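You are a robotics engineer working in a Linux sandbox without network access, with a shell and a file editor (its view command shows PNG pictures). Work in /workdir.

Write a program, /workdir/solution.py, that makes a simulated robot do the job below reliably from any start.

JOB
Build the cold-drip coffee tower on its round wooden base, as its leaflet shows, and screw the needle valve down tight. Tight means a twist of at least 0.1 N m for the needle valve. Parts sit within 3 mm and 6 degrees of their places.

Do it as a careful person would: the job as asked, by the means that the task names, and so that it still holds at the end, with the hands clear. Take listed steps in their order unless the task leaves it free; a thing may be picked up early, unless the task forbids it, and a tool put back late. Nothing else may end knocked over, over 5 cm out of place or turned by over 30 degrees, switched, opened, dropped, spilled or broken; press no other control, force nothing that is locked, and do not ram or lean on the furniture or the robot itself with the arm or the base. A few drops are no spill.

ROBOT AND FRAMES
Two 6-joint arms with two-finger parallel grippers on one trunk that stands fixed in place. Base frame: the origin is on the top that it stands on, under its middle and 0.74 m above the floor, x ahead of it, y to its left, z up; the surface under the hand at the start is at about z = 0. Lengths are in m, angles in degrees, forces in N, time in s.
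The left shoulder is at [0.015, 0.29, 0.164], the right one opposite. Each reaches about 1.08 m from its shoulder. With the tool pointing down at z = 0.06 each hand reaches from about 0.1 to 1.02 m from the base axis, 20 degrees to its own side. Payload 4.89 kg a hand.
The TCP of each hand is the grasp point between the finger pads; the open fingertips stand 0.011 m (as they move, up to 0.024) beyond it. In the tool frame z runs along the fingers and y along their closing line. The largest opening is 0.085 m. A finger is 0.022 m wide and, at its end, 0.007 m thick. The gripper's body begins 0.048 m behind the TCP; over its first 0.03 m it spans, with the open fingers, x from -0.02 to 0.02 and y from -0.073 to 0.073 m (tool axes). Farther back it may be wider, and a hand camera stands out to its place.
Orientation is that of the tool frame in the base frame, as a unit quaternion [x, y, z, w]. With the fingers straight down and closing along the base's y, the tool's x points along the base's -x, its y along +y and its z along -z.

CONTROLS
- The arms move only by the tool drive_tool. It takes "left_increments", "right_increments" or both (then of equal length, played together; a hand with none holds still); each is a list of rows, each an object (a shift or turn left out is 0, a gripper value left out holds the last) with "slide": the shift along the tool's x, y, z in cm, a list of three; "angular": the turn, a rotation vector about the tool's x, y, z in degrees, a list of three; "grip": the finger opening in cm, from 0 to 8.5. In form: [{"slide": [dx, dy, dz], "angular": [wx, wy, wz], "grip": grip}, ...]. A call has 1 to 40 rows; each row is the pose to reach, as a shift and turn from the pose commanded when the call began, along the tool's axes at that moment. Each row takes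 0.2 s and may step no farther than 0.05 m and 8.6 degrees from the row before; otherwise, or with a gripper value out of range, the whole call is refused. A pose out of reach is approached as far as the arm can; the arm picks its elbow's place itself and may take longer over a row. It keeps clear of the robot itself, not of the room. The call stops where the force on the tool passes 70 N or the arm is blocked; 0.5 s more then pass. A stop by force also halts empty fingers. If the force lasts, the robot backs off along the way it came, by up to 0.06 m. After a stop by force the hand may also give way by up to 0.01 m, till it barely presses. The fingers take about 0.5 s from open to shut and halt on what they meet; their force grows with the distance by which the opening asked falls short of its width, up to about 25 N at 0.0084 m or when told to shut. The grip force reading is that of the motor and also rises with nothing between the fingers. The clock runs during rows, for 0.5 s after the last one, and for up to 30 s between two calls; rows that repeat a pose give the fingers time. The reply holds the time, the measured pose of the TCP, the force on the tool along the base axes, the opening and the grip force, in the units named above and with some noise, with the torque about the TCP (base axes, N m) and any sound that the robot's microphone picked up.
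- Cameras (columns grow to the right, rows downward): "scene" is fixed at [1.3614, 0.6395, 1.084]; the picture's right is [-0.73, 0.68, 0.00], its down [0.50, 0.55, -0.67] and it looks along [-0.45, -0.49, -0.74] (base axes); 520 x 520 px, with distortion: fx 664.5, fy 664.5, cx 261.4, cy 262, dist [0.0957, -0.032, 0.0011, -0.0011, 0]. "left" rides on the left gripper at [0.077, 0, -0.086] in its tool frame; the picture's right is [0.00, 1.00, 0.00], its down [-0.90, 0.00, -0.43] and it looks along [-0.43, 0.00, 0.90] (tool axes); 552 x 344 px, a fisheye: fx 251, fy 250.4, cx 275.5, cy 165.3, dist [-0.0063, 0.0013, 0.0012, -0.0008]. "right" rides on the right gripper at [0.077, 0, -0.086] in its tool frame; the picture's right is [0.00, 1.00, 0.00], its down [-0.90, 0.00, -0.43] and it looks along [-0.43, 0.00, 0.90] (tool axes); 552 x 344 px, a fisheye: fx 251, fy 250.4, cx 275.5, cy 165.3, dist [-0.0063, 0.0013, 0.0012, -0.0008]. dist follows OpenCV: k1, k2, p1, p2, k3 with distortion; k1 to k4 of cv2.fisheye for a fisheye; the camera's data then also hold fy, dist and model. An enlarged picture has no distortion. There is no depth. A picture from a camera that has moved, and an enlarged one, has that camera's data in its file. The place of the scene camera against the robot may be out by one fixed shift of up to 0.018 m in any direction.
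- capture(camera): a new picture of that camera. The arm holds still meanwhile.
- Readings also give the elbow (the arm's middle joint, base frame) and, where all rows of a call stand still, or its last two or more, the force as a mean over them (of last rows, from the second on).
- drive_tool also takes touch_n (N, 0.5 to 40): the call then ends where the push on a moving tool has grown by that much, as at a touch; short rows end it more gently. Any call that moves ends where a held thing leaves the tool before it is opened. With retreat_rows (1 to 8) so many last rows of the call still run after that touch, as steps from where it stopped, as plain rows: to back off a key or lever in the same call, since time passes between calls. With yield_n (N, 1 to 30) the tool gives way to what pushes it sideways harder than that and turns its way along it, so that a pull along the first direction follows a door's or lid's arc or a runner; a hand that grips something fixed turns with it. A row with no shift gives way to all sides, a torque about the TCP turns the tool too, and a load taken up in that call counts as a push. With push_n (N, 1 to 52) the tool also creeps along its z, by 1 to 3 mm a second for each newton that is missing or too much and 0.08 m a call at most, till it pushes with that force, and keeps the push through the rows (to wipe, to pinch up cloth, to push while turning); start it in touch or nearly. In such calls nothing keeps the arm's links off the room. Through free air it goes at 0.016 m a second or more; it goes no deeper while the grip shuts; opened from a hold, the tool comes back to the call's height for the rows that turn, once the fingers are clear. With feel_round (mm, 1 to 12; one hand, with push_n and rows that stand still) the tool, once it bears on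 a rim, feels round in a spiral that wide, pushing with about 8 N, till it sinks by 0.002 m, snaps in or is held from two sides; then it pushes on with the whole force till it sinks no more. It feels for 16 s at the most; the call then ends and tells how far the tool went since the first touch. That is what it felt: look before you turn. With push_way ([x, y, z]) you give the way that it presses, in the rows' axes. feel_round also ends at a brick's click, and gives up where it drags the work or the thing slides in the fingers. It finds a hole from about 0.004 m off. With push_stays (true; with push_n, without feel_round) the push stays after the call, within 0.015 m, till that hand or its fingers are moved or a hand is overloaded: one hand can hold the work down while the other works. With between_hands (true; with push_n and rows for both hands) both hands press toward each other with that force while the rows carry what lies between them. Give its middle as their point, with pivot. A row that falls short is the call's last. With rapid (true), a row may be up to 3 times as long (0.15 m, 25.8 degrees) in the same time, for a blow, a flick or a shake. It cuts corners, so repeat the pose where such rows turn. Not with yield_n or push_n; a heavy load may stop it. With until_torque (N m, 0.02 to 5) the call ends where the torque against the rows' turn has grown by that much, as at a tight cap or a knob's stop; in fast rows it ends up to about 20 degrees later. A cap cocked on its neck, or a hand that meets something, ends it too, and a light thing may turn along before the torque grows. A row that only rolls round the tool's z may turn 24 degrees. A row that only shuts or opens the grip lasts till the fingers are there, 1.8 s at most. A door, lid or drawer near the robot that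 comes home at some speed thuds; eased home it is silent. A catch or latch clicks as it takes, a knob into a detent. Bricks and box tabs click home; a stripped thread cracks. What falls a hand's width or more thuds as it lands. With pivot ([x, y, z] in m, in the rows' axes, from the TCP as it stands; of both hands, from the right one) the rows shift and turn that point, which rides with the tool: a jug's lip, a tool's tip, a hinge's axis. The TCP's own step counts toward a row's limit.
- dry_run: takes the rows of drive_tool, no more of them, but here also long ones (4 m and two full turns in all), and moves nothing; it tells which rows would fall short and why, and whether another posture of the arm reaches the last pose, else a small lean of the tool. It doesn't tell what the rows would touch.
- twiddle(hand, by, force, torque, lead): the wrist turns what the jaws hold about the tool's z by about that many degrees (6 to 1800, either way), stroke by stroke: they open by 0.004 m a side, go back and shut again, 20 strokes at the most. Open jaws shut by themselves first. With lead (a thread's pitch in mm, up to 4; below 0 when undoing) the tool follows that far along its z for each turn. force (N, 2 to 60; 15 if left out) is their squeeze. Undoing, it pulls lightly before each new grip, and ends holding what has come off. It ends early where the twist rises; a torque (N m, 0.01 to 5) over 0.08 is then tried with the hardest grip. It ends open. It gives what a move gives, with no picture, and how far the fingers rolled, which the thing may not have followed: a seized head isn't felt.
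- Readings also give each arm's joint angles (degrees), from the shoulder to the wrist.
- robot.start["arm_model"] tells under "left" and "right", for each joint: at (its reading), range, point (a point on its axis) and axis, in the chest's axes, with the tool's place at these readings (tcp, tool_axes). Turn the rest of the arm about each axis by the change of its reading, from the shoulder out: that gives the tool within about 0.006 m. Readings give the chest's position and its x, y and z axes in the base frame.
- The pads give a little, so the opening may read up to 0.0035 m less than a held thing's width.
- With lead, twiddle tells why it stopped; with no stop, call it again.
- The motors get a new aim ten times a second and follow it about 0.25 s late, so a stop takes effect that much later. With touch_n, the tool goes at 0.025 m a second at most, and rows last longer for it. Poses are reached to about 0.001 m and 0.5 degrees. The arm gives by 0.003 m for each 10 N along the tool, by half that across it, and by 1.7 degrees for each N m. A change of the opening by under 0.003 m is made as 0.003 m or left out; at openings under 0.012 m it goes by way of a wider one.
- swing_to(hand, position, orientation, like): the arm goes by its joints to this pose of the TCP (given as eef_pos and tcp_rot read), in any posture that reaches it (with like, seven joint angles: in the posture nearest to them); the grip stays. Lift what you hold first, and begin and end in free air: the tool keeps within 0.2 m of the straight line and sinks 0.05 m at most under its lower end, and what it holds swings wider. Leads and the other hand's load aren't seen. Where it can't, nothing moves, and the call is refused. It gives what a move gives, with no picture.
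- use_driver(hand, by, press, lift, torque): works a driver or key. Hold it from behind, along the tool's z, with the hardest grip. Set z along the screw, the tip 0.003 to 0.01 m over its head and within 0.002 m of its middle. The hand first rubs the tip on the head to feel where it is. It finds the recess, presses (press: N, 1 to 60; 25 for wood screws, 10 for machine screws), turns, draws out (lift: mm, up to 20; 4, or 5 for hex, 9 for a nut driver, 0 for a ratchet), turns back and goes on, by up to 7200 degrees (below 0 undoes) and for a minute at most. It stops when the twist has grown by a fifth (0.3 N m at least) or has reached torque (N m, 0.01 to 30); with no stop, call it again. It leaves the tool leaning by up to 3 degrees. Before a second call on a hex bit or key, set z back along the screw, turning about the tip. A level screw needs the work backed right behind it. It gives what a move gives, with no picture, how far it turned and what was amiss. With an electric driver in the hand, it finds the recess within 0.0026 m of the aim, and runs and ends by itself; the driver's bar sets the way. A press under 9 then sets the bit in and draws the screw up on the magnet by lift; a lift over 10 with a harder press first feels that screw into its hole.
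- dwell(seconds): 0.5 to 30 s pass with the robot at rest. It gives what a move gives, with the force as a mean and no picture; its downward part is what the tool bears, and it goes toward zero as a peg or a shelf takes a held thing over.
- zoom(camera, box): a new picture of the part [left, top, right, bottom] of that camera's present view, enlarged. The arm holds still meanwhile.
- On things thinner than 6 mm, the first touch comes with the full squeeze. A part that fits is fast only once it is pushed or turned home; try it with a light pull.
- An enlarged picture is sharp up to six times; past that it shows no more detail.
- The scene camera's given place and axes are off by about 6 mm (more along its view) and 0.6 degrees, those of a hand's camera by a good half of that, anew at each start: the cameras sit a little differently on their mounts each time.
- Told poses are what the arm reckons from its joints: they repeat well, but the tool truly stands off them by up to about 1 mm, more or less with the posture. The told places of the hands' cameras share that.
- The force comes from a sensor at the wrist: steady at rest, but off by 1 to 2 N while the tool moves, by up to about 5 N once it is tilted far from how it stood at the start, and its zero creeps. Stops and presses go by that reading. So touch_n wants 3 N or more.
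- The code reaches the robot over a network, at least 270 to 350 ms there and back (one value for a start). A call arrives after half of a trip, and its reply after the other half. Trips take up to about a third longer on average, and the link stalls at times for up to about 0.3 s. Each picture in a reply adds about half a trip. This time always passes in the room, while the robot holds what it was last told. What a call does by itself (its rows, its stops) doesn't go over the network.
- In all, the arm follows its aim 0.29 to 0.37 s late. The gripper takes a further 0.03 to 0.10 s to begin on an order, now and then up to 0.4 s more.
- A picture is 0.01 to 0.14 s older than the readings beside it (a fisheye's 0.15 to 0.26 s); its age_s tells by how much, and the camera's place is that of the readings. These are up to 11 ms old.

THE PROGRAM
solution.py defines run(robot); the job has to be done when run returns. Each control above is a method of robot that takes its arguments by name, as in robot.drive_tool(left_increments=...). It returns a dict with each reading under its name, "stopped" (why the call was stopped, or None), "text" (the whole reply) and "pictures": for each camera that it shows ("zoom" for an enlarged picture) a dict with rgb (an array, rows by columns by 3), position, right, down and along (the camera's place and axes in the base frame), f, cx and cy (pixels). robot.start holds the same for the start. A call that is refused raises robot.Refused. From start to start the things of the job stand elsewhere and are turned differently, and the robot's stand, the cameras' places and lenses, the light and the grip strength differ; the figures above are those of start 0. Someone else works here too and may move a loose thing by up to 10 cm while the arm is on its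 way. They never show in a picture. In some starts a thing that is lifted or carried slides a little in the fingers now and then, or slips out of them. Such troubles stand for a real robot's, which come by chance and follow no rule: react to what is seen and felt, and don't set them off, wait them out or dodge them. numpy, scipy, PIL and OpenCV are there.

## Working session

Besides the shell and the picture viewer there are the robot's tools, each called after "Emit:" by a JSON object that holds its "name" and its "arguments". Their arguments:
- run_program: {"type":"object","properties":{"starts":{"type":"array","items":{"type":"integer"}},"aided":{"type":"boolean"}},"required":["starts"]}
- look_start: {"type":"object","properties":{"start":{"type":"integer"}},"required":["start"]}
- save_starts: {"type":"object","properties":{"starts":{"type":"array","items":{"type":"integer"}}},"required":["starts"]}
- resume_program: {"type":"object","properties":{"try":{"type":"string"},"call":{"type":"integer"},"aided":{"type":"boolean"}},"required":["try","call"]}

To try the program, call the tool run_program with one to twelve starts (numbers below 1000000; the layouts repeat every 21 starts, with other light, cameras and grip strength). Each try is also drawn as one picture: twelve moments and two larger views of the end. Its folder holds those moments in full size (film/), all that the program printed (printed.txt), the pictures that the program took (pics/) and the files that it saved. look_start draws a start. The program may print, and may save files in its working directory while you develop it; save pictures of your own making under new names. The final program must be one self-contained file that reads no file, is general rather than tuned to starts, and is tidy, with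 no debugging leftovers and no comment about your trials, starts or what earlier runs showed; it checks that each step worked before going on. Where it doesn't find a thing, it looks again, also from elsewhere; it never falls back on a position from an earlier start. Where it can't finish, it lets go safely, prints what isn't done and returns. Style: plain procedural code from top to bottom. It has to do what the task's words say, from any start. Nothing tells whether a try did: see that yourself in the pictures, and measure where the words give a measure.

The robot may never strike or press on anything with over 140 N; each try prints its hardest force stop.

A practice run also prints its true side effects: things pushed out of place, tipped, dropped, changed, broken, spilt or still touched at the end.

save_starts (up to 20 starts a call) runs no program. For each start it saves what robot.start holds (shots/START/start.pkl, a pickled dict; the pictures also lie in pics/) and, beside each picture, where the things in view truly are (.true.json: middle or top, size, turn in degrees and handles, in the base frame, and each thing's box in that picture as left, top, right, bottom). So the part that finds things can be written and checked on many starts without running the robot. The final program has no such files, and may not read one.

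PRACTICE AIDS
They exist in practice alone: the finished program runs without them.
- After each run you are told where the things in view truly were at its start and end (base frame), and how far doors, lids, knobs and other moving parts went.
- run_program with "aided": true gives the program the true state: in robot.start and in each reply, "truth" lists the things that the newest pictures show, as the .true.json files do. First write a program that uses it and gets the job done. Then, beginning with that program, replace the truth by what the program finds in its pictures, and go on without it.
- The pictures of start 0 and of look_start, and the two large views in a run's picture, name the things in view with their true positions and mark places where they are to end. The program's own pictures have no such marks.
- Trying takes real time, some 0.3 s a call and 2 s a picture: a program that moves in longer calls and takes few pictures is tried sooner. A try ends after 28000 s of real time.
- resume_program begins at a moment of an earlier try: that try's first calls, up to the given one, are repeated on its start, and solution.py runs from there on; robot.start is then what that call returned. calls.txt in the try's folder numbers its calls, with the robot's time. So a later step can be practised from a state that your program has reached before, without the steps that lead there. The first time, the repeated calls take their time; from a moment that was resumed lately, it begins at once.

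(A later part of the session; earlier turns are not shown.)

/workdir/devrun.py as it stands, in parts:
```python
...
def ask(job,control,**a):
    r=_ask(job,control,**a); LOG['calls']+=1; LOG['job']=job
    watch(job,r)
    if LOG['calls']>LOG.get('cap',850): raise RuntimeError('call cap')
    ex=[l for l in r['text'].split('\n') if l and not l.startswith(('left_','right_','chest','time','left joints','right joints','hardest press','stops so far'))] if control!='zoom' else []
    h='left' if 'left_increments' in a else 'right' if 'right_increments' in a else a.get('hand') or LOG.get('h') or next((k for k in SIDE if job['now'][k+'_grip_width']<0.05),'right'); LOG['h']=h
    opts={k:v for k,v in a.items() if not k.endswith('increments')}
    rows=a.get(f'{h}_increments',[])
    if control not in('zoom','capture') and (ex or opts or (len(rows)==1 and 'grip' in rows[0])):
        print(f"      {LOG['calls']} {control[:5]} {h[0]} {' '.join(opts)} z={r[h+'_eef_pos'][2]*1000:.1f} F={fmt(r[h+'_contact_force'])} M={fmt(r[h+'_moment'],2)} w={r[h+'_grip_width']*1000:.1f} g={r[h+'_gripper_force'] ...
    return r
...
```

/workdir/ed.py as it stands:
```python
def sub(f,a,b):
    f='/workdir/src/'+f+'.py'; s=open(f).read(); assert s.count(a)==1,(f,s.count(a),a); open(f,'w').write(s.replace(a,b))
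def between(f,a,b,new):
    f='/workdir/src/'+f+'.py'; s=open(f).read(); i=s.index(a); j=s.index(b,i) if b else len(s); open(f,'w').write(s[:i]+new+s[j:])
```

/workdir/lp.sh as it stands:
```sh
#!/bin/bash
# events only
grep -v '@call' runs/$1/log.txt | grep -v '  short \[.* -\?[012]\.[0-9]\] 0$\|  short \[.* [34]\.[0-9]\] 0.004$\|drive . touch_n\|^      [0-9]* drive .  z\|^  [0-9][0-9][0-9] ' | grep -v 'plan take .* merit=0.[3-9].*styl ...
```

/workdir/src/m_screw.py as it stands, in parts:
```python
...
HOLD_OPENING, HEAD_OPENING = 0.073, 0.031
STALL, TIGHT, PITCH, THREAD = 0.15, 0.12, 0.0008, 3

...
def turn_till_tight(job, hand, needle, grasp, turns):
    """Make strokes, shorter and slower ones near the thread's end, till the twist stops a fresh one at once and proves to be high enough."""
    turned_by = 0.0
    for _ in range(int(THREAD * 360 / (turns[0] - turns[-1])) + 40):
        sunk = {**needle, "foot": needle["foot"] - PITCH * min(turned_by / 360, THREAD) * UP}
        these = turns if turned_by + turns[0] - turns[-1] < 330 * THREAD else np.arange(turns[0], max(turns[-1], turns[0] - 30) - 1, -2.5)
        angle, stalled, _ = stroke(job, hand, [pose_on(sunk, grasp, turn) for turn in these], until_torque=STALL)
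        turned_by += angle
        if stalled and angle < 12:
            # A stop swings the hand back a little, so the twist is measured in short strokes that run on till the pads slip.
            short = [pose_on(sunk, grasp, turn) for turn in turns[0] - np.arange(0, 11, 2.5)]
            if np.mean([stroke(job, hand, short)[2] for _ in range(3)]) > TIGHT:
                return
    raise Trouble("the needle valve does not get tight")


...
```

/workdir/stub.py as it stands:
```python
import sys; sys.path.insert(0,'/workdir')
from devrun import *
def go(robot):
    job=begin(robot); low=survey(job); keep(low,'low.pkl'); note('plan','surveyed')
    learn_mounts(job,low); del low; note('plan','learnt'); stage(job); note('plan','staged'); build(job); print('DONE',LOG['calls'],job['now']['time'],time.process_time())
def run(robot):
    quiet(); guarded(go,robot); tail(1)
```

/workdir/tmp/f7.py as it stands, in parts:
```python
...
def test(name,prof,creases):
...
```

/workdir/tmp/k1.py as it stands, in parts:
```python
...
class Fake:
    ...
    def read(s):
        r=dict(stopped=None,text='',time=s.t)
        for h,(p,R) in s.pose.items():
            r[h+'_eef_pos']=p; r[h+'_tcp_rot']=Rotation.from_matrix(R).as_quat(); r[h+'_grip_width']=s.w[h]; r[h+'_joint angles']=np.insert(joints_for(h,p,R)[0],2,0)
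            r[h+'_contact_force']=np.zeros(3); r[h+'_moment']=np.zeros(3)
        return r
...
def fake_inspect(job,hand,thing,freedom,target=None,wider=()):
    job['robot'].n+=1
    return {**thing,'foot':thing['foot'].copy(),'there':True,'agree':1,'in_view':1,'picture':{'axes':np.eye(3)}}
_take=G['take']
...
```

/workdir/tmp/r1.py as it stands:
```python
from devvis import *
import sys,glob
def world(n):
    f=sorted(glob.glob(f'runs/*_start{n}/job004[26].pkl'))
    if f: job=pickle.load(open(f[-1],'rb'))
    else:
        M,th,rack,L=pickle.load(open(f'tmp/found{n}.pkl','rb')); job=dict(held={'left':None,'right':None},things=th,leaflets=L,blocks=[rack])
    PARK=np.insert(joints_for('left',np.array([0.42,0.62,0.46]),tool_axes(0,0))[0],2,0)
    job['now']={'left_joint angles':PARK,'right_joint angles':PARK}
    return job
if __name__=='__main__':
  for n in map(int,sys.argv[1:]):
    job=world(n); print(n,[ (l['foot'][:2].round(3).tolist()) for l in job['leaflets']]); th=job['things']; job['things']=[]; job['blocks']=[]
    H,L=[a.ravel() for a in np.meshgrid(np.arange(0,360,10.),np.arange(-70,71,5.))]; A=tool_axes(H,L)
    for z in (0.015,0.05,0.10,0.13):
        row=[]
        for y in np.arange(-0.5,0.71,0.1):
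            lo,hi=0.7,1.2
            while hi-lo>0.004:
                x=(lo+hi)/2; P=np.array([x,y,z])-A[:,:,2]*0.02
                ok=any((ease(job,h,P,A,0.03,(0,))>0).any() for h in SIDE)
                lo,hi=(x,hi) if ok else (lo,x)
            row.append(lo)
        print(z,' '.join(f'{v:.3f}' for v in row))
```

```bash
cd /workdir && python3 - <<'E'
from ed import *
sub('m_screw','0.15, 0.12, 0.0008, 3','0.15, 0.13, 0.0008, 3')
sub('m_screw','for _ in range(3)]) > TIGHT','for _ in range(4)]) > TIGHT')
E
sed -i "s/LOG.get('cap',850)/LOG.get('cap',1100)/" devrun.py
sed -i "s/return {\*\*thing,'foot':thing\['foot'\].copy(),'there':True,'agree':1,'in_view':1,'picture':{'axes':np.eye(3)}}/return {**thing,'foot':thing['foot'].copy(),'there':True,'agree':1,'in_view':1,'picture':{'axes':np.eye(3),'eye':thing['foot']+UP}}/; s/r\[h+'_moment'\]=np.zeros(3)/r[h+'_moment']=np.array([0,0,0.2*(s.w[h]<0.025)])/" tmp/k1.py
(for n in 13 8 16 19; do timeout 550 ./py tmp/k1.py $n > tmp/o$n.txt 2>&1 & done; wait); cat tmp/sum.py | head -20; tail -qn1 tmp/o13.txt tmp/o8.txt tmp/o16.txt tmp/o19.txt; nproc
```

```text
import sys,re
for f in sys.argv[1:]:
    out=''
    for l in open(f):
        l=l.strip()
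        if l.startswith('L '): out+='\n'+l.split(' base')[0]+': '
        elif l.startswith('plan pull'): w=l.split(); out+=f"p-{w[2][:4]}{w[3][0].upper()}{float(w[4].strip('[]')):.1f} "
        elif l.startswith('plan relocate'): w=l.split(); out+=f"R-{w[2][:4]}{w[3]} "
        elif l.startswith('take'): out+='('+l[5:]+') '
        else: out+='| '+l[:70]+' '
    print(out)
   built 19 calls 467 t 855 cpu 77
   built 19 calls 463 t 834 cpu 69
   built 19 calls 525 t 920 cpu 81
   built 19 calls 536 t 946 cpu 78
2
```

```bash
cd /workdir && python3 tmp/sum.py tmp/o13.txt tmp/o8.txt tmp/o16.txt tmp/o19.txt; cp stub.py solution.py
```

```text
L 13: p-finiR0.9 p-finiR0.9 p-finiR1.0 R-fini0.9 p-finiR0.5 p-finiR0.7 p-finiR0.7 p-finiR0.8 p-finiR0.8 | staged 18 s | screw 7.0 | built 19 calls 467 t 855 cpu 77 

L 8: R-lid0.64 R-vess0.82 (needle right m=0.08 lean 35) p-finiR0.1 p-finiR0.3 p-finiR0.6 p-finiR0.6 p-finiR0.6 | staged 20 s R-fini0.88 R-fini0.78 | screw 6.0 | built 19 calls 463 t 834 cpu 69 

L 16: p-finiL1.0 p-finiL1.0 p-finiL1.0 R-fini0.94 p-finiR0.9 p-finiR0.9 p-finiR1.0 R-vess0.95 p-lidR0.9 | staged 34 s R-siev0.87 R-fini0.84 R-lid0.39 | screw 5.4 | built 19 calls 525 t 920 cpu 81 

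L 19: R-fini0.78 p-filtL0.9 p-filtL0.9 R-filt0.77 p-funnL0.9 p-funnL1.0 p-sievR0.4 p-sievR0.9 p-sievR0.9 p-sievR0.9 p-sievR1.0 p-sievR1.0 | staged 20 s R-fini0.82 R-fini0.47 (finial right m=0.20 lean -95) | screw 5.7 | built 19 calls 536 t 946 cpu 78 
```

Emit:
{"name": "run_program", "arguments": {"starts": [13,16,17,6,9,10], "aided": true}}

```text
start 13: the program ran to its end; ended at 2420 s after 912 calls; force stops 0; side effects: dt finial3 on the floor; picture: runs/040_start13/film.png
truly, at the start (base frame, m): tower base middle [0.814, 0.042, 0.01], turned 86.0 degrees; tower post middle [0.751, -0.135, 0.07], turned 91.0 degrees; tower post middle [0.708, -0.262, 0.07], turned 91.0 degrees; tower post middle [0.707, -0.22, 0.07], turned 91.0 degrees; tower post middle [0.706, -0.178, 0.07], turned 91.0 degrees; tower post middle [0.705, -0.136, 0.07], turned 91.0 degrees; tower post middle [0.704, -0.094, 0.07], turned 91.0 degrees; brass finial middle [0.932, -0.213, 0.013], turned 0.0 degrees; brass finial middle [0.992, -0.153, 0.013], turned 20.0 degrees; brass finial middle [0.943, -0.046, 0.013], turned 17.0 degrees; tower ring middle [0.905, 0.361, 0.01], turned 74.0 degrees; tower ring middle [0.717, 0.328, 0.01], turned 93.0 degrees; small carafe middle [0.875, -0.118, 0.036], turned 84.0 degrees; drip funnel middle [0.817, 0.194, 0.009], turned 23.0 degrees; amber coffee chamber middle [0.663, 0.12, 0.033], turned 123.0 degrees; stemmed filter middle [0.984, -0.302, 0.027], turned -121.0 degrees
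truly, at the end (base frame, m): tower base middle [0.814, 0.042, 0.01], turned 86.0 degrees; tower post middle [0.759, 0.047, 0.183], turned 87.0 degrees; tower post middle [0.838, -0.007, 0.068], turned -163.0 degrees; tower post middle [0.759, 0.047, 0.068], turned 95.0 degrees; tower post middle [0.845, 0.088, 0.068], turned 88.0 degrees; tower post middle [0.845, 0.088, 0.182], turned -173.0 degrees; tower post middle [0.837, -0.007, 0.182], turned -43.0 degrees; brass finial middle [0.837, -0.007, 0.254], turned -12.0 degrees; brass finial middle [0.845, 0.087, 0.254], turned -32.0 degrees; brass finial middle [1.475, 0.279, -0.727], turned -71.0 degrees; tower ring middle [0.814, 0.042, 0.125], turned 86.0 degrees; tower ring middle [0.814, 0.042, 0.24], turned -35.0 degrees; small carafe middle [0.815, 0.042, 0.052], turned 127.0 degrees; drip funnel middle [0.814, 0.042, 0.09], turned 19.0 degrees; amber coffee chamber middle [0.814, 0.042, 0.14], turned 179.0 degrees; stemmed filter middle [0.814, 0.042, 0.138], turned -149.0 degrees
devjob.Trouble: the finial is out of reach

start 16: the program ran to its end; ended at 1575 s after 801 calls; force stops 0; side effects: none; picture: runs/040_start16/film.png
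truly, at the start (base frame, m): tower base middle [0.87, 0.14, 0.01], turned 90.0 degrees; tower post middle [0.783, -0.043, 0.07], turned 90.0 degrees; tower post middle [0.737, -0.169, 0.07], turned 90.0 degrees; tower post middle [0.737, -0.127, 0.07], turned 90.0 degrees; tower post middle [0.737, -0.085, 0.07], turned 90.0 degrees; tower post middle [0.737, -0.043, 0.07], turned 90.0 degrees; tower post middle [0.737, -0.001, 0.07], turned 90.0 degrees; brass finial middle [0.827, -0.006, 0.013], turned 56.0 degrees; brass finial middle [0.841, -0.095, 0.013], turned -106.0 degrees; brass finial middle [0.913, -0.115, 0.013], turned 15.0 degrees; tower ring middle [0.952, 0.497, 0.01], turned -100.0 degrees; tower ring middle [0.779, 0.489, 0.01], turned 3.0 degrees; small carafe middle [0.858, 0.353, 0.036], turned -98.0 degrees; drip funnel middle [0.985, 0.272, 0.009], turned 5.0 degrees; amber coffee chamber middle [0.899, 0.264, 0.033], turned -3.0 degrees; stemmed filter middle [0.751, 0.15, 0.027], turned 10.0 degrees
truly, at the end (base frame, m): tower base middle [0.869, 0.141, 0.01], turned 90.0 degrees; tower post middle [0.895, 0.093, 0.182], turned 159.0 degrees; tower post middle [0.814, 0.142, 0.182], turned -9.0 degrees; tower post middle [0.897, 0.188, 0.067], turned 92.0 degrees; tower post middle [0.896, 0.093, 0.067], turned 150.0 degrees; tower post middle [0.814, 0.141, 0.068], turned 91.0 degrees; tower post middle [0.897, 0.188, 0.182], turned 169.0 degrees; brass finial middle [0.897, 0.188, 0.254], turned 104.0 degrees; brass finial middle [0.814, 0.142, 0.254], turned -178.0 degrees; brass finial middle [0.895, 0.093, 0.254], turned -49.0 degrees; tower ring middle [0.869, 0.141, 0.125], turned -151.0 degrees; tower ring middle [0.869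, 0.141, 0.24], turned -151.0 degrees; small carafe middle [0.87, 0.14, 0.052], turned -89.0 degrees; drip funnel middle [0.87, 0.141, 0.09], turned 4.0 degrees; amber coffee chamber middle [0.869, 0.141, 0.14], turned 66.0 degrees; stemmed filter middle [0.869, 0.14, 0.138], turned 7.0 degrees
DONE 801 1574.7 113.420316628

start 17: the program ran to its end; ended at 1341 s after 595 calls; force stops 0; side effects: none; picture: runs/040_start17/film.png
truly, at the start (base frame, m): tower base middle [0.821, -0.009, 0.01], turned 87.0 degrees; tower post middle [0.733, -0.193, 0.07], turned 90.0 degrees; tower post middle [0.687, -0.319, 0.07], turned 90.0 degrees; tower post middle [0.687, -0.277, 0.07], turned 90.0 degrees; tower post middle [0.687, -0.235, 0.07], turned 90.0 degrees; tower post middle [0.687, -0.193, 0.07], turned 90.0 degrees; tower post middle [0.687, -0.151, 0.07], turned 90.0 degrees; brass finial middle [0.785, -0.262, 0.013], turned 3.0 degrees; brass finial middle [0.715, -0.1, 0.013], turned 41.0 degrees; brass finial middle [0.792, -0.347, 0.013], turned 53.0 degrees; tower ring middle [0.901, 0.274, 0.01], turned -110.0 degrees; tower ring middle [0.698, 0.288, 0.01], turned 97.0 degrees; small carafe middle [0.684, 0.091, 0.036], turned -14.0 degrees; drip funnel middle [0.935, 0.136, 0.009], turned 70.0 degrees; amber coffee chamber middle [0.955, 0.048, 0.033], turned -6.0 degrees; stemmed filter middle [0.986, -0.022, 0.027], turned -166.0 degrees
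truly, at the end (base frame, m): tower base middle [0.821, -0.01, 0.01], turned 87.0 degrees; tower post middle [0.851, 0.036, 0.182], turned 107.0 degrees; tower post middle [0.845, -0.059, 0.067], turned 128.0 degrees; tower post middle [0.766, -0.007, 0.068], turned 107.0 degrees; tower post middle [0.845, -0.059, 0.182], turned -165.0 degrees; tower post middle [0.766, -0.007, 0.182], turned 126.0 degrees; tower post middle [0.851, 0.036, 0.068], turned 110.0 degrees; brass finial middle [0.845, -0.06, 0.254], turned -115.0 degrees; brass finial middle [0.766, -0.008, 0.254], turned 38.0 degrees; brass finial middle [0.851, 0.035, 0.254], turned -68.0 degrees; tower ring middle [0.821, -0.01, 0.125], turned -153.0 degrees; tower ring middle [0.821, -0.01, 0.24], turned -33.0 degrees; small carafe middle [0.821, -0.01, 0.052], turned 33.0 degrees; drip funnel middle [0.821, -0.01, 0.09], turned 67.0 degrees; amber coffee chamber middle [0.821, -0.009, 0.14], turned 61.0 degrees; stemmed filter middle [0.821, -0.009, 0.138], turned -95.0 degrees
DONE 593 1340.6 104.788993927

start 6: the program ran to its end; ended at 1460 s after 642 calls; force stops 0; side effects: none; picture: runs/040_start6/film.png
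truly, at the start (base frame, m): tower base middle [0.799, -0.033, 0.01], turned 90.0 degrees; tower post middle [0.738, -0.234, 0.07], turned 89.0 degrees; tower post middle [0.69, -0.36, 0.07], turned 89.0 degrees; tower post middle [0.691, -0.318, 0.07], turned 89.0 degrees; tower post middle [0.691, -0.276, 0.07], turned 89.0 degrees; tower post middle [0.692, -0.234, 0.07], turned 89.0 degrees; tower post middle [0.692, -0.192, 0.07], turned 89.0 degrees; brass finial middle [0.902, -0.236, 0.013], turned 61.0 degrees; brass finial middle [0.937, -0.202, 0.013], turned -180.0 degrees; brass finial middle [0.871, -0.324, 0.013], turned -18.0 degrees; tower ring middle [0.907, 0.294, 0.01], turned -178.0 degrees; tower ring middle [0.753, 0.271, 0.01], turned 90.0 degrees; small carafe middle [0.778, 0.134, 0.036], turned 106.0 degrees; drip funnel middle [0.93, 0.046, 0.009], turned -142.0 degrees; amber coffee chamber middle [0.865, 0.143, 0.033], turned -90.0 degrees; stemmed filter middle [0.992, -0.201, 0.027], turned -119.0 degrees
truly, at the end (base frame, m): tower base middle [0.721, -0.033, 0.01], turned 94.0 degrees; tower post middle [0.666, -0.036, 0.182], turned 92.0 degrees; tower post middle [0.746, 0.016, 0.068], turned 93.0 degrees; tower post middle [0.751, -0.079, 0.067], turned 92.0 degrees; tower post middle [0.666, -0.036, 0.067], turned 104.0 degrees; tower post middle [0.746, 0.016, 0.182], turned 112.0 degrees; tower post middle [0.751, -0.079, 0.182], turned 112.0 degrees; brass finial middle [0.75, -0.079, 0.254], turned 63.0 degrees; brass finial middle [0.665, -0.036, 0.254], turned -174.0 degrees; brass finial middle [0.746, 0.016, 0.254], turned -93.0 degrees; tower ring middle [0.72, -0.033, 0.24], turned -147.0 degrees; tower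 ring middle [0.721, -0.033, 0.125], turned 93.0 degrees; small carafe middle [0.721, -0.033, 0.052], turned 138.0 degrees; drip funnel middle [0.721, -0.033, 0.09], turned -152.0 degrees; amber coffee chamber middle [0.721, -0.034, 0.14], turned -86.0 degrees; drip spreader middle [0.722, -0.033, 0.177], turned -156.0 degrees
DONE 642 1459.5 125.509880717

start 9: the program ran to its end; ended at 1231 s after 582 calls; force stops 0; side effects: none; picture: runs/040_start9/film.png
truly, at the start (base frame, m): tower base middle [0.76, 0.188, 0.01], turned 5.0 degrees; tower post middle [0.776, -0.013, 0.07], turned 80.0 degrees; tower post middle [0.71, -0.13, 0.07], turned 80.0 degrees; tower post middle [0.717, -0.088, 0.07], turned 80.0 degrees; tower post middle [0.724, -0.047, 0.07], turned 80.0 degrees; tower post middle [0.731, -0.005, 0.07], turned 80.0 degrees; tower post middle [0.738, 0.036, 0.07], turned 80.0 degrees; brass finial middle [0.846, -0.026, 0.013], turned 52.0 degrees; brass finial middle [0.84, -0.105, 0.013], turned -131.0 degrees; brass finial middle [0.726, -0.207, 0.013], turned 73.0 degrees; tower ring middle [0.901, 0.556, 0.01], turned 177.0 degrees; tower ring middle [0.73, 0.475, 0.01], turned 90.0 degrees; small carafe middle [0.736, 0.323, 0.036], turned 99.0 degrees; drip funnel middle [0.92, 0.285, 0.009], turned 10.0 degrees; amber coffee chamber middle [0.889, 0.404, 0.033], turned -39.0 degrees; stemmed filter middle [0.881, 0.188, 0.027], turned 92.0 degrees
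truly, at the end (base frame, m): tower base middle [0.76, 0.188, 0.01], turned 5.0 degrees; tower post middle [0.715, 0.157, 0.182], turned 76.0 degrees; tower post middle [0.81, 0.165, 0.068], turned 85.0 degrees; tower post middle [0.755, 0.243, 0.067], turned 77.0 degrees; tower post middle [0.715, 0.156, 0.068], turned 76.0 degrees; tower post middle [0.81, 0.165, 0.182], turned 76.0 degrees; tower post middle [0.755, 0.243, 0.182], turned 76.0 degrees; brass finial middle [0.756, 0.242, 0.254], turned 17.0 degrees; brass finial middle [0.715, 0.156, 0.254], turned -147.0 degrees; brass finial middle [0.811, 0.165, 0.254], turned -49.0 degrees; tower ring middle [0.76, 0.188, 0.125], turned 125.0 degrees; tower ring middle [0.761, 0.188, 0.24], turned 125.0 degrees; small carafe middle [0.76, 0.187, 0.052], turned 95.0 degrees; drip funnel middle [0.76, 0.187, 0.09], turned 5.0 degrees; amber coffee chamber middle [0.76, 0.189, 0.14], turned -43.0 degrees; stemmed filter middle [0.759, 0.189, 0.138], turned 87.0 degrees
DONE 582 1230.5 104.531410054

start 10: the program ran to its end; ended at 1237 s after 552 calls; force stops 0; side effects: none; picture: runs/040_start10/film.png
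truly, at the start (base frame, m): tower base middle [0.873, 0.155, 0.01], turned -160.0 degrees; tower post middle [0.733, 0.007, 0.07], turned 90.0 degrees; tower post middle [0.687, -0.119, 0.07], turned 90.0 degrees; tower post middle [0.687, -0.077, 0.07], turned 90.0 degrees; tower post middle [0.687, -0.035, 0.07], turned 90.0 degrees; tower post middle [0.687, 0.007, 0.07], turned 90.0 degrees; tower post middle [0.687, 0.049, 0.07], turned 90.0 degrees; brass finial middle [0.776, -0.02, 0.013], turned -172.0 degrees; brass finial middle [0.845, -0.156, 0.013], turned -14.0 degrees; brass finial middle [0.838, -0.192, 0.013], turned 74.0 degrees; tower ring middle [0.914, 0.581, 0.01], turned -52.0 degrees; tower ring middle [0.697, 0.479, 0.01], turned 93.0 degrees; small carafe middle [0.763, 0.319, 0.036], turned 79.0 degrees; drip funnel middle [0.949, 0.41, 0.009], turned 31.0 degrees; amber coffee chamber middle [0.862, 0.3, 0.033], turned -54.0 degrees; stemmed filter middle [0.692, 0.231, 0.027], turned -100.0 degrees
truly, at the end (base frame, m): tower base middle [0.873, 0.155, 0.01], turned -160.0 degrees; tower post middle [0.819, 0.165, 0.182], turned 91.0 degrees; tower post middle [0.908, 0.197, 0.068], turned 120.0 degrees; tower post middle [0.891, 0.103, 0.067], turned 162.0 degrees; tower post middle [0.819, 0.164, 0.068], turned 89.0 degrees; tower post middle [0.908, 0.197, 0.182], turned -180.0 degrees; tower post middle [0.891, 0.103, 0.182], turned -149.0 degrees; brass finial middle [0.908, 0.196, 0.254], turned -72.0 degrees; brass finial middle [0.819, 0.164, 0.254], turned -83.0 degrees; brass finial middle [0.891, 0.103, 0.254], turned -107.0 degrees; tower ring middle [0.873, 0.154, 0.24], turned -160.0 degrees; tower ring middle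 [0.873, 0.155, 0.125], turned 80.0 degrees; small carafe middle [0.873, 0.154, 0.052], turned 90.0 degrees; drip funnel middle [0.873, 0.154, 0.09], turned 31.0 degrees; amber coffee chamber middle [0.873, 0.154, 0.14], turned 37.0 degrees; stemmed filter middle [0.873, 0.154, 0.138], turned 20.0 degrees
DONE 552 1236.9 92.572153202
```

```bash
cd /workdir; for r in 13 16; do echo; echo == $r; ./lp.sh 040_start$r 110 | sed 's/stroke [0-9.]* False [-0-9.e]*;//g; s/[0-9]* drive . until_torque[^;]*;//g'; done
```

```text
== 13
survey [] 4;surveyed;learnt;pull finial right [0.9] [240] [-12] [-17.3 10];TRUTH @71 finial now at [923 -38 13];pull finial right [0.9] [240] [-12] [-17.3 10];TRUTH @80 finial now at [908 -27 13];pull finial right [1] [220] [0] [-14.1 14.1];TRUTH @89 finial now at [892 -13 13];relocate finial 0.8773 [770 460 0] [0 0 1];TROUBLE the finial has slipped out of the fingers;TRUTH @109 finial now at [1475 279 -727];search finial 2 None None None;search finial 4 None None None;search finial 16 None None None;search finial 28 None None None;TROUBLE the finial cannot be found;search finial 2 None None None;search finial 4 None None None;search finial 16 None None None;search finial 28 None None None;TROUBLE the finial cannot be found;search finial 2 None None None;search finial 4 None None None;search finial 16 None None None;search finial 28 None None None;TROUBLE the finial cannot be found;search finial 2 None None None;search finial 4 None None None;search finial 16 None None None;search finial 28 None None None;TROUBLE the finial cannot be found;search finial 2 None None None;search finial 4 None None None;search finial 16 None None None;search finial 28 None None None;TROUBLE the finial cannot be found;search finial 2 None None None;search finial 4 None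 None None;search finial 16 None None None;search finial 28 [658.9 -612.7 9] [0.6 0.8 0] 0.3228;pull finial right [0.5] [30] [0] [-19.3 -5.2];TRUTH @525 finial now at [971 -157 13];pull finial right [0.7] [0] [0] [-19.3 -5.2];TRUTH @534 finial now at [951 -165 13];pull finial right [0.7] [0] [0] [-17.3 -10];TRUTH @543 finial now at [931 -175 13];pull finial right [0.8] [340] [-12] [-17.3 -10];TRUTH @552 finial now at [915 -188 13];pull finial right [0.8] [0] [-12] [-3.5 3.5];TRUTH @561 finial now at [911 -184 13];staged;TRUTH @587 carafe now at [815 42 52];TRUTH @603 funnel now at [814 42 90];TRUTH @618 post now at [845 88 68];short [-0.3 -0.8 7.3] 0;TRUTH @644 post now at [838 -7 68];short [-0.2 -0.1 5.3] 0;TRUTH @668 pos
t now at [760 46 68];TRUTH @690 ring now at [814 42 125];TRUTH @705 chamber now at [814 42 140];short [-0 0.4 21.1] 0.021;TRUTH @722 filter now at [814 42 138];TRUTH @753 post now at [844 88 183];TRUTH @769 post now at [837 -7 183];TRUTH @785 post now at [759 46 183];TRUTH @806 ring now at [814 43 240];short [0.1 0 9.8] 0.004;short [-0.3 -0.3 10] 0.004;short [1.5 -0.2 10.3] 0.004;short [0.1 1.4 10.2] 0.004;short [-1.4 0.1 9.7] 0.004;short [-0.1 -1.3 9.9] 0.004;short [2.8 -0.2 10.4] 0.004;short [1.3 2 10.3] 0.004;TRUTH @894 finial now at [845 87 254];TRUTH @909 finial now at [837 -7 254];TROUBLE the finial is out of reach;TROUBLE the finial is out of reach;TROUBLE the finial is out of reach;TROUBLE the finial is out of reach;TROUBLE the finial is out of reach;TROUBLE the finial is out of reach;TROUBLE the finial is out of reach;TROUBLE the finial is out of reach;Traceback (most recent call last):;File "/workdir/src/n_build.py", line 29, in persist;return action(job, *arguments);File "/workdir/src/n_build.py", line 54, in build_step;raise Trouble(f"the {seat['kind']}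 is out of reach");devjob.Trouble: the finial is out of reach;
== 16
survey [] 4;surveyed;learnt;pull finial left [1] [100] [0] [0 20];TRUTH @65 finial now at [828 14 13];pull finial left [1] [100] [0] [-10.6 10.6];TRUTH @74 finial now at [817 25 13];pull finial left [1] [50] [0] [5.2 19.3];TRUTH @83 finial now at [827 44 14];relocate finial 0.8773 [770 240 0] [0 0 1];TRUTH @108 finial now at [771 239 13];pull finial right [0.9] [210] [0] [-17.3 -10];TRUTH @123 finial now at [895 -125 13];pull finial right [1] [140] [0] [-14.1 -14.1];TRUTH @133 finial now at [881 -140 13];pull finial right [1] [120] [0] [-14.1 -14.1];TRUTH @142 finial now at [866 -156 13];pull finial right [1] [100] [0] [-5 0];TRUTH @151 finial now at [861 -156 13];relocate vessel 0.9542 [760 320 0] [0 0 1];pull lid right [0.9] [140] [-12] [-40 -69.3];staged;TRUTH @217 carafe now at [871 140 52];TRUTH @232 funnel now at [870 140 90];TRUTH @247 post now at [897 187 68];short [-0 -0.5 6.8] 0;TRUTH @272 post now at [897 93 68];short [-0.2 -0 7.3] 0;short [-0.1 -0.2 6.9] 0;short [1.7 0.1 8.8] 0;short [0 1.4 6.7] 0;TRUTH @323 post now at [815 140 68];TRUTH @344 ring now at [870 140 125];TRUTH @359 chamber now at [870 140 140];short [-0.1 0.5 7.3] 0.007;TRUTH @374 filter now at [870 139 138];relocate sieve 0.8708 [780 -380 0] [0 0 1];TRUTH @420 post now at [897 187 183];TRUTH @435 post now at [897 93 183];TRUTH @452 post now at [816 140 183];TRUTH @474 ring now at [870 140 240];TRUTH @489 finial now at [897 187 254];TRUTH @505 finial now at [897 93 254];relocate finial 0.8382 [770 -400 0] [0 0 1];TRUTH @519 finial now at [769 -400 13];TRUTH @534 finial now at [815 140 254];relocate lid 0.391 [759.9 -85 22.5] [0 0 1];TROUBLE the needle has not stayed in its place;screw worth=5.52 holder=right hand=left [120 115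 110 105 100 95 90 85 80 75 70 65 60 55 50 45 40];stroke 35.45 True 0.135;629 drive l until_torque z=342.5 F=[-1 -2.8 -0.4] M=[0.02 -0.34 0.33] w=22 g=44 sto
pped in row 8 (left hand): ;stroke 30.17 True 0.13;stroke 25.61 True 0.11;stroke 25.49 True 0.095;stroke 32.2 True 0.11;stroke 25.99 True 0.125;stroke 30.78 True 0.145;stroke 20.87 True 0.085;stroke 25.31 True 0.095;stroke 30.22 True 0.095;stroke 30.24 True 0.1;stroke 22.35 True 0.055;stroke 31 True 0.125;stroke 31.21 True 0.135;stroke 42.24 True 0.19;stroke 31.51 True 0.095;689 drive l until_torque z=341.4 F=[-1.7 -1.4 -0.8] M=[-0.06 -0.35 0
.31] w=22 g=44 stopped in row 8 (left hand;stroke 30.52 True 0.125;stroke 30.27 True 0.1;stroke 36.59 True 0.135;stroke 35.47 True 0.125;stroke 30.72 True 0.125;stroke 26.94 True 0.11;stroke 31.05 True 0.115;stroke 31.32 True 0.14;stroke 25.51 True 0.11;stroke 26 True 0.12;stroke 35.93 True 0.155;stroke 18.19 True 0.08;stroke 26.42 True 0.08;stroke 36.3 True 0.125;stroke 30.98 True 0.1;749 drive l until_torque z=340.7 F=[-1.2 -0.8 -0.6] M=[0.
01 -0.29 0.26] w=21.6 g=44 stopped in row 11 (left ha;stroke 21.48 True 0.095;stroke 18.45 True 0.075;stroke 14.46 True 0.08;stroke 23.27 True 0.095;stroke 29.64 True 0.11;stroke 24.27 True 0.11;stroke 18.83 True 0.045;stroke 8.088 True -0.03;DONE 801 1574.7 113.420316628;
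```

```bash
cd /workdir && for r in 17 6 9 10; do echo; echo == $r; ./lp.sh 040_start$r 110 | sed 's/stroke [0-9][0-9]\.[0-9]* False [-0-9.e]*;//g; s/[0-9]* drive . until_torque[^;]*;//g; s/TRUTH @[0-9]* \(post\|ring\|carafe\|funnel\|chamber\|filter\) now at \[[-0-9 ]*\];//g'; done
```

```text
== 17
survey [] 4;surveyed;learnt;pull lid right [1] [150] [0] [-28.3 -28.3];pull lid right [1] [100] [0] [-2.5 -4.3];relocate chamber 0.975 [770 430 0] [0 0 1];pull filter right [0.6] [210] [-36] [-15 26];pull filter right [0.6] [220] [-36] [-15 26];pull filter right [0.5] [220] [-36] [-10.6 10.6];staged;search chamber 3 [739.1 470.8 0] [0 0 1] 0.6019;TROUBLE the chamber has moved;short [0.1 0.7 14.1] 0.014;TROUBLE the sieve has slipped out of the fingers;search sieve 1 [820.2 -8.9 168] [0 0 1] 0.503;TRUTH @390 finial now at [850 36 254];TRUTH @405 finial now at [845 -58 254];TRUTH @421 finial now at [765 -7 254];TROUBLE the vessel has slipped out of the fingers;search vessel 2 [838.7 -157.8 0] [0 0 1] 0.5988;screw worth=6.48 holder=left hand=right [195 190 185 180 175 170 165 160 155 150 145 140 135 130 125 120 115 1;stroke 70.09 True 0.195;stroke 53.58 True 0.2;stroke 43.99 True 0.1;stroke 50 True 0.135;505 drive r unti
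l_torque z=341.8 F=[1.2 -4.7 4.1] M=[0.13 -0.11 0.22] w=22 g=42 ;stroke 109.8 False 0.315;stroke 82.72 True 0.225;stroke 76.72 True 0.26;stroke 59.93 True 0.175;stroke 55.56 True 0.145;stroke 68.85 True 0.17;stroke 73.9 True 0.24;stroke 38.04 True 0.1;stroke 67.56 True 0.195;stroke 56.47 True 0.12;stroke 25.44 True -0.025;stroke 25.75 True -0.06;
stroke 10.23 True -0.1;stroke 9.536 False 0.19;stroke 9.279 False 0.185;stroke 9.433 False 0.195;stroke 9.243 False 0.325;DONE 593 1340.6 104.788993927;
== 6
survey [] 4;surveyed;TRUTH @47 base now at [724 -33 10];learnt;pull funnel right [0.9] [220] [-24] [-40 0];pull funnel right [0.9] [180] [-24] [-14.5 -3.9];pull funnel right [0.9] [220] [-24] [-14.5 -3.9];pull funnel right [0.9] [180] [-24] [-4.8 -1.3];pull funnel right [0.9] [180] [-24] [-5 0];pull funnel right [0.9] [180] [-24] [-5 0];relocate filter 0.4854 [770 -510 0] [0 0 1];take filter merit=0.162 hand=right turn=200 lean=-20 style=1;staged;TROUBLE the base is not where it was;search base 2 [722.9 -32.4 0] [0 0 1] 0.6175;short [-0.8 -0 6.7] 0;short [-0.2 0.6 6.9] 0;short [0.7 -0.1 7.5] 0;short [-0.4 1.9 6.6] 0;short [-0.1 0.5 6.9] 0.007;pull sieve right [0.9] [220] [-12] [-29 7.8];pull sieve right [0.9] [160] [-12] [-30 0];pull sieve right [0.9] [140] [-12] [-30 0];pull sieve right [1] [130] [0] [-2.5 4.3];TRUTH @478 finial now at [747 16 254];TRUTH @493 finial now at [752 -79 254];TRUTH @508 finial now at [667 -37 254];screw worth=11 holder=left hand=right [240 235 230 225 220 215 210 205 200 195 190 185 180 175 170 165 160 155;stroke 120.1 False 0.1;stroke 114.2 True 0.055;stroke 119.5 False 0.095;578 drive r u
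ntil_torque z=344 F=[1.6 -3.4 2.7] M=[0.25 -0.16 0.18] w=21.6 g=31 ;stroke 119.5 False 0.075;stroke 119.7 False 0.06;stroke 119.7 False 0.075;stroke 119.6 False 0.07;stroke 119.7 True 0.08;stroke 30 False 0.03;stroke 30 False 0.1;stroke 1.074 True -0.2;stroke 8.938 False 0.265;stroke 9.005 False 0.29;stroke 8.874 False 0.29;stroke 8.789 False 0.27;DONE 642 1459.5 125.509880717;
== 9
survey [] 4;surveyed;learnt;pull sieve right [0.9] [160] [-12] [-15 26];pull sieve right [0.9] [160] [-12] [-15 26];pull sieve right [0.9] [150] [-12] [-15 26];pull sieve right [0.9] [150] [-12] [-3.9 14.5];pull sieve right [0.9] [160] [-12] [1.3 4.8];relocate sieve 0.9264 [760 630 0] [0 0 1];pull lid left [0.9] [150] [-12] [-30.3 17.5];staged;short [-0.5 0.8 7.1] 0.007;TRUTH @382 finial now at [810 164 254];take finial merit=0.289 hand=right turn=280 lean=-35 style=0;short [0 -0.9 9.2] 0.004;TRUTH @406 finial now at [755 242 254];TRUTH @421 finial now at [715 156 254];TROUBLE the needle has not stayed in its place;screw worth=9.72 holder=right hand=left [65 60 55 50 45 40 35 30 25 20 15 10 5 0 -5 -10 -15 -20 -25 -30 -35 -4;stroke 115.4 False 0.025;stroke 115.4 False 0.03;stroke 115.1 False 0.03;stroke 115.2 False 0.03;stroke 115.4 False 0.005;stroke 115.5 False 0.035;stroke 115.2 False 0.015;526 drive l until_torque z=344.2 F=[1.3 -1.6 4.4] M=[0.14 -0.14 0.03] w
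=21.6 g=31 ;stroke 115.5 False 0.01;stroke 19.04 True -0.085;stroke 18.26 True -0.125;stroke 0.9389 True -0.185;stroke 9.294 False 0.2;stroke 9.162 False 0.28;stroke 9.203 False 0.3;stroke 9.07 False 0.27;DONE 582 1230.5 104.531410054;
== 10
survey [] 4;surveyed;learnt;pull sieve right [0.9] [220] [-12] [-15 -26];pull sieve right [0.9] [160] [-12] [-7.8 -29];pull sieve right [0.9] [140] [-12] [-15 -26];staged;short [-0.1 0.3 7] 0.007;take sieve merit=0.264 hand=right turn=210 lean=-30 style=0;relocate finial 0.8969 [770 250 0] [0 0 1];TRUTH @321 finial now at [771 250 13];TRUTH @336 finial now at [908 196 254];relocate finial 0.799 [770 -350 0] [0 0 1];TRUTH @351 finial now at [770 -351 13];TRUTH @366 finial now at [891 103 254];TRUTH @381 finial now at [819 164 254];relocate lid 0.5411 [710.8 -35.5 22.5] [0 0 1];screw worth=5.31 holder=right hand=left [225 220 215 210 205 200 195 190 185 180 175 170 165 160 155 150];488 drive l 
until_torque z=342.1 F=[-1.3 0.4 3.9] M=[0.15 -0.01 0.12] w=22.1 g=40 ;stroke 26.26 True 0.09;stroke 12.45 True 0.015;stroke 19.33 True -0.08;stroke 5.661 True -0.12;stroke 9.321 False 0.205;stroke 9.181 False 0.31;stroke 9.353 False 0.33;stroke 9.235 False 0.24;DONE 552 1236.9 92.572153202;
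```

```bash
cd /workdir && n=$(grep -n 'TRUTH @806' runs/040_start13/log.txt | cut -d: -f1); sed -n "$n,+75p" runs/040_start13/log.txt | grep -v '@call' | sed 's/ rot=\[-\?0.0 -\?0.0 -\?0.0\]//; s/agree //; s/view //' | grep -v 'drive . touch_n' | cut -c1-140 | head -44; echo; n=$(grep -n 'slipped' runs/040_start13/log.txt | head -1 | cut -d: -f1); sed -n "$((n-9)),+12p" runs/040_start13/log.txt | cut -c1-260; grep -h -A2 'slipped' runs/0[2-4]*/log.txt | grep -c TROUBLE; grep -c slipped runs/0[2-4]*/log.txt | grep -v ':0'
```

```text
  TRUTH @806 ring now at [814 43 240]
      806 drive l  z=256.7 F=[0.2 -0.4 0.6] M=[0.07 0.00 -0.02] w=54.5 g=0 
  099 done ring 0.66 0.84 d=[0.2 0.2 -1.0] rot=[-0.3 0.1 -0.3] at [814.1 41.9 229.0]
plan take finial merit=0.449 hand=right number=11 turn=270 opening=0.032 lean=-25 style=0
  100 look finial 0.80 1.00 d=[0.2 0.1 -0.0] at [911.1 -182.9 -0.0]
      814 drive r  z=38.9 F=[0.6 -0.3 -1.6] M=[0.14 0.06 0.04] w=17.6 g=45 
  101 hold finial 0.64 0.88 d=[0.4 0.2 0.3] at [847.1 87.3 265.7]
  102 seat ring 0.71 0.33 d=[0.1 1.2 -0.1] rot=[0.0 0.0 -6.0] at [814.0 42.9 229.9]
  short [0.1 0.0 9.8] 0.004
  103 hold finial 0.63 0.88 d=[-0.0 0.1 0.4] rot=[0.1 -0.0 0.0] at [848.5 84.2 264.1]
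  104 seat ring 0.73 0.32 d=[0.1 0.4 -0.1] at [814.1 43.0 229.9]
  short [-0.3 -0.3 10.0] 0.004
  105 hold finial 0.63 0.88 d=[-0.0 -0.1 -0.0] rot=[0.1 0.0 0.0] at [848.9 84.6 264.1]
  106 seat ring 0.73 0.32 d=[0.2 -0.1 -0.1] at [814.2 42.8 229.9]
  short [1.5 -0.2 10.3] 0.004
  107 hold finial 0.64 0.88 d=[-0.2 0.1 -0.2] rot=[-0.1 0.1 0.0] at [848.8 84.3 263.5]
  108 seat ring 0.74 0.31 d=[-0.2 0.2 -0.1] at [813.9 43.0 229.9]
  short [0.1 1.4 10.2] 0.004
  109 hold finial 0.63 0.90 d=[-0.1 0.3 -0.2] rot=[0.0 -0.1 -0.0] at [848.4 84.5 263.5]
  110 seat ring 0.73 0.31 d=[-0.1 -0.1 -0.0] rot=[0.0 0.0 -2.0] at [813.9 42.9 230.0]
  short [-1.4 0.1 9.7] 0.004
  111 hold finial 0.63 0.88 d=[0.1 -0.2 0.1] rot=[0.1 -0.1 0.0] at [850.3 82.8 264.2]
  112 seat ring 0.74 0.31 d=[0.1 -0.2 -0.1] rot=[0.0 0.0 2.0] at [814.0 42.7 229.9]
  short [-0.1 -1.3 9.9] 0.004
  113 hold finial 0.61 0.87 d=[0.2 -0.1 0.6] rot=[0.0 0.1 0.1] at [848.6 84.3 264.1]
  114 seat ring 0.74 0.33 d=[-0.2 -0.0 -0.0] rot=[0.0 0.0 2.0] at [813.8 42.7 230.0]
  short [2.8 -0.2 10.4] 0.004
  115 hold finial 0.65 0.87 d=[-0.1 -0.1 -0.2] at [846.8 85.4 263.4]
  116 seat ring 0.72 0.33 d=[0.1 0.0 -0.0] rot=[0.0 0.0 -2.0] at [813.9 42.8 230.0]
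  short [1.3 2.0 10.3] 0.004
  117 hold finial 0.65 0.88 d=[-0.2 -0.0 0.0] rot=[0.1 0.0 0.0] at [848.7 85.5 263.4]
  118 seat ring 0.74 0.32 d=[-0.0 0.0 0.1] rot=[0.0 0.0 2.0] at [813.9 42.8 230.1]
  short [-1.3 1.9 4.6] 0.004
  TRUTH @894 finial now at [845 87 254]
      894 drive r  z=283.1 F=[1.0 -0.1 -2.2] M=[0.10 0.00 0.04] w=24.4 g=0 
  119 done finial 0.75 1.00 d=[-1.4 2.2 0.8] at [845.5 87.7 241.3]
plan take finial merit=0.601 hand=right number=13 turn=240 opening=0.032 lean=-15 style=0
  120 look finial 0.80 1.00 d=[0.6 0.6 -0.5] at [932.5 -212.3 -0.5]
      901 drive r  z=37.9 F=[1.0 -0.1 -1.5] M=[0.06 0.11 0.03] w=17.6 g=45 
  121 hold finial 0.69 0.86 d=[-0.1 -0.4 0.3] rot=[-0.1 0.3 0.0] at [837.7 -6.6 264.4]
  122 seat ring 0.67 0.78 d=[-0.0 -0.2 -0.2] rot=[0.0 0.0 2.8] at [813.9 42.6 229.8]
  short [-0.0 -0.5 4.6] 0.004
  TRUTH @909 finial now at [837 -7 254]
      909 drive r  z=282.8 F=[2.2 -0.7 -1.5] M=[0.12 0.24 0.06] w=24.4 g=0 

      99 drive r  z=109.2 F=[0.3 -0.3 0.2] M=[0.02 0.05 0.02] w=28.4 g=0 
  013 done needle agree 0.61 view 0.87 d=[0.0 -0.5 -1.0] rot=[0.7 2.0 0.0] at [750.5 -92.7 4.8]
plan relocate finial 0.8773 [770.0 460.0 0.0] [0.0 0.0 1.0]
   @call 101 t 241.9
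plan take finial merit=0.8 hand=left number=10 turn=140 opening=0.032 lean=-30 style=0
   @call 101 t 241.9
  014 look finial agree 0.79 view 1.00 d=[-0.1 -1.1 -0.7] rot=[0.0 0.0 0.0] at [892.0 -14.2 -0.7]
      106 drive l touch_n z=38.7 F=[1.2 0.6 1.1] M=[-0.04 0.21 -0.10] w=32.4 g=0 
      107 drive l  z=38.5 F=[1.3 0.3 1.1] M=[0.02 0.20 -0.08] w=17.6 g=45 
  TROUBLE the finial has slipped out of the fingers
  TRUTH @109 finial now at [1475 279 -727]
      109 drive l  z=171.9 F=[0.4 -0.2 0.9] M=[0.06 0.06 -0.01] w=85.3 g=0 heard: thud, thud
  search finial 2 None None None
10
runs/021_start4/log.txt:2
runs/035_start1/log.txt:1
runs/036_start11/log.txt:2
runs/036_start13/log.txt:2
runs/040_start13/log.txt:1
runs/040_start17/log.txt:2
```

```bash
cd /workdir && sed -n 105,112p runs/040_start13/calls.txt | cut -c1-400; ls runs/040_start13 | grep -v '^fit\|^ov\|^job' ; for r in 021_start4 035_start1 036_start11 036_start13 040_start17; do echo == $r; grep -B7 -A3 'slipped' runs/$r/log.txt | grep -v '@call' | cut -c1-150 | grep 'TROUBLE\|TRUTH\|plan\|heard\|hold'; done
```

```text
105 257.4 s drive_tool
106 259.6 s drive_tool
107 261.0 s drive_tool
108 262.6 s drive_tool
109 265.3 s drive_tool
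110 267.8 s drive_tool
111 268.1 s zoom
112 270.7 s drive_tool
calls.txt
film
film.png
log.txt
low.pkl
pics
printed.txt
solution.py
truth.pkl
== 021_start4
plan take carafe merit=0.996 hand=left number=23 turn=0 opening=0.06 lean=-5 shallow=0
  TROUBLE the carafe has slipped out of the fingers
  TRUTH @156 carafe now at [751 188 36]
  TROUBLE the filter has not stayed in its place
plan take filter merit=0.454 hand=left number=23 turn=200 opening=0.0196 lean=-5 shallow=0
  TROUBLE the filter has slipped out of the fingers
== 035_start1
plan take needle merit=0.401 hand=left number=16 turn=40 opening=0.036 lean=0 style=0
  TROUBLE the needle has slipped out of the fingers
plan take needle merit=0.401 hand=left number=16 turn=50 opening=0.036 lean=0 style=0
== 036_start11
plan relocate sieve 0.8708 [770.0 -500.0 0.0] [0.0 0.0 1.0]
plan take sieve merit=0.975 hand=right number=14 turn=50 opening=0.026 lean=-10 style=0
  TROUBLE the sieve has slipped out of the fingers
plan take sieve merit=0.287 hand=right number=10 turn=290 opening=0.019 lean=-30 style=0
  TROUBLE the sieve has slipped out of the fingers
plan relocate sieve 0.8708 [770.0 -500.0 0.0] [0.0 0.0 1.0]
== 036_start13
plan take finial merit=0.897 hand=left number=13 turn=0 opening=0.032 lean=-15 style=0
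  TROUBLE the finial has slipped out of the fingers
  TRUTH @537 finial now at [790 365 9]
plan take finial merit=0.577 hand=left number=76 turn=180 opening=0.032 lean=-70 style=2
plan relocate finial 0.5832 [726.8 321.7 9.0] [-0.5 -0.9 0.0]
plan take finial merit=0.194 hand=right number=122 turn=369 opening=0.032 lean=75 style=3
  TROUBLE the finial has slipped out of the fingers
  TRUTH @580 finial now at [814 464 9]
== 040_start17
plan take sieve merit=0.996 hand=right number=15 turn=0 opening=0.026 lean=-5 style=0
  066 hold sieve agree 0.59 view 0.75 d=[0.3 0.3 -4.0] rot=[1.1 -0.4 0.0] at [821.4 -9.1 182.9]
  TROUBLE the sieve has slipped out of the fingers
plan take post merit=0.954 hand=left number=13 turn=90 opening=0.029 lean=-15 style=0
plan take vessel merit=0.94 hand=right number=13 turn=230 opening=0.073 lean=-15 style=0
  TROUBLE the vessel has slipped out of the fingers
plan take vessel merit=0.94 hand=right number=13 turn=250 opening=0.073 lean=-15 style=0
```

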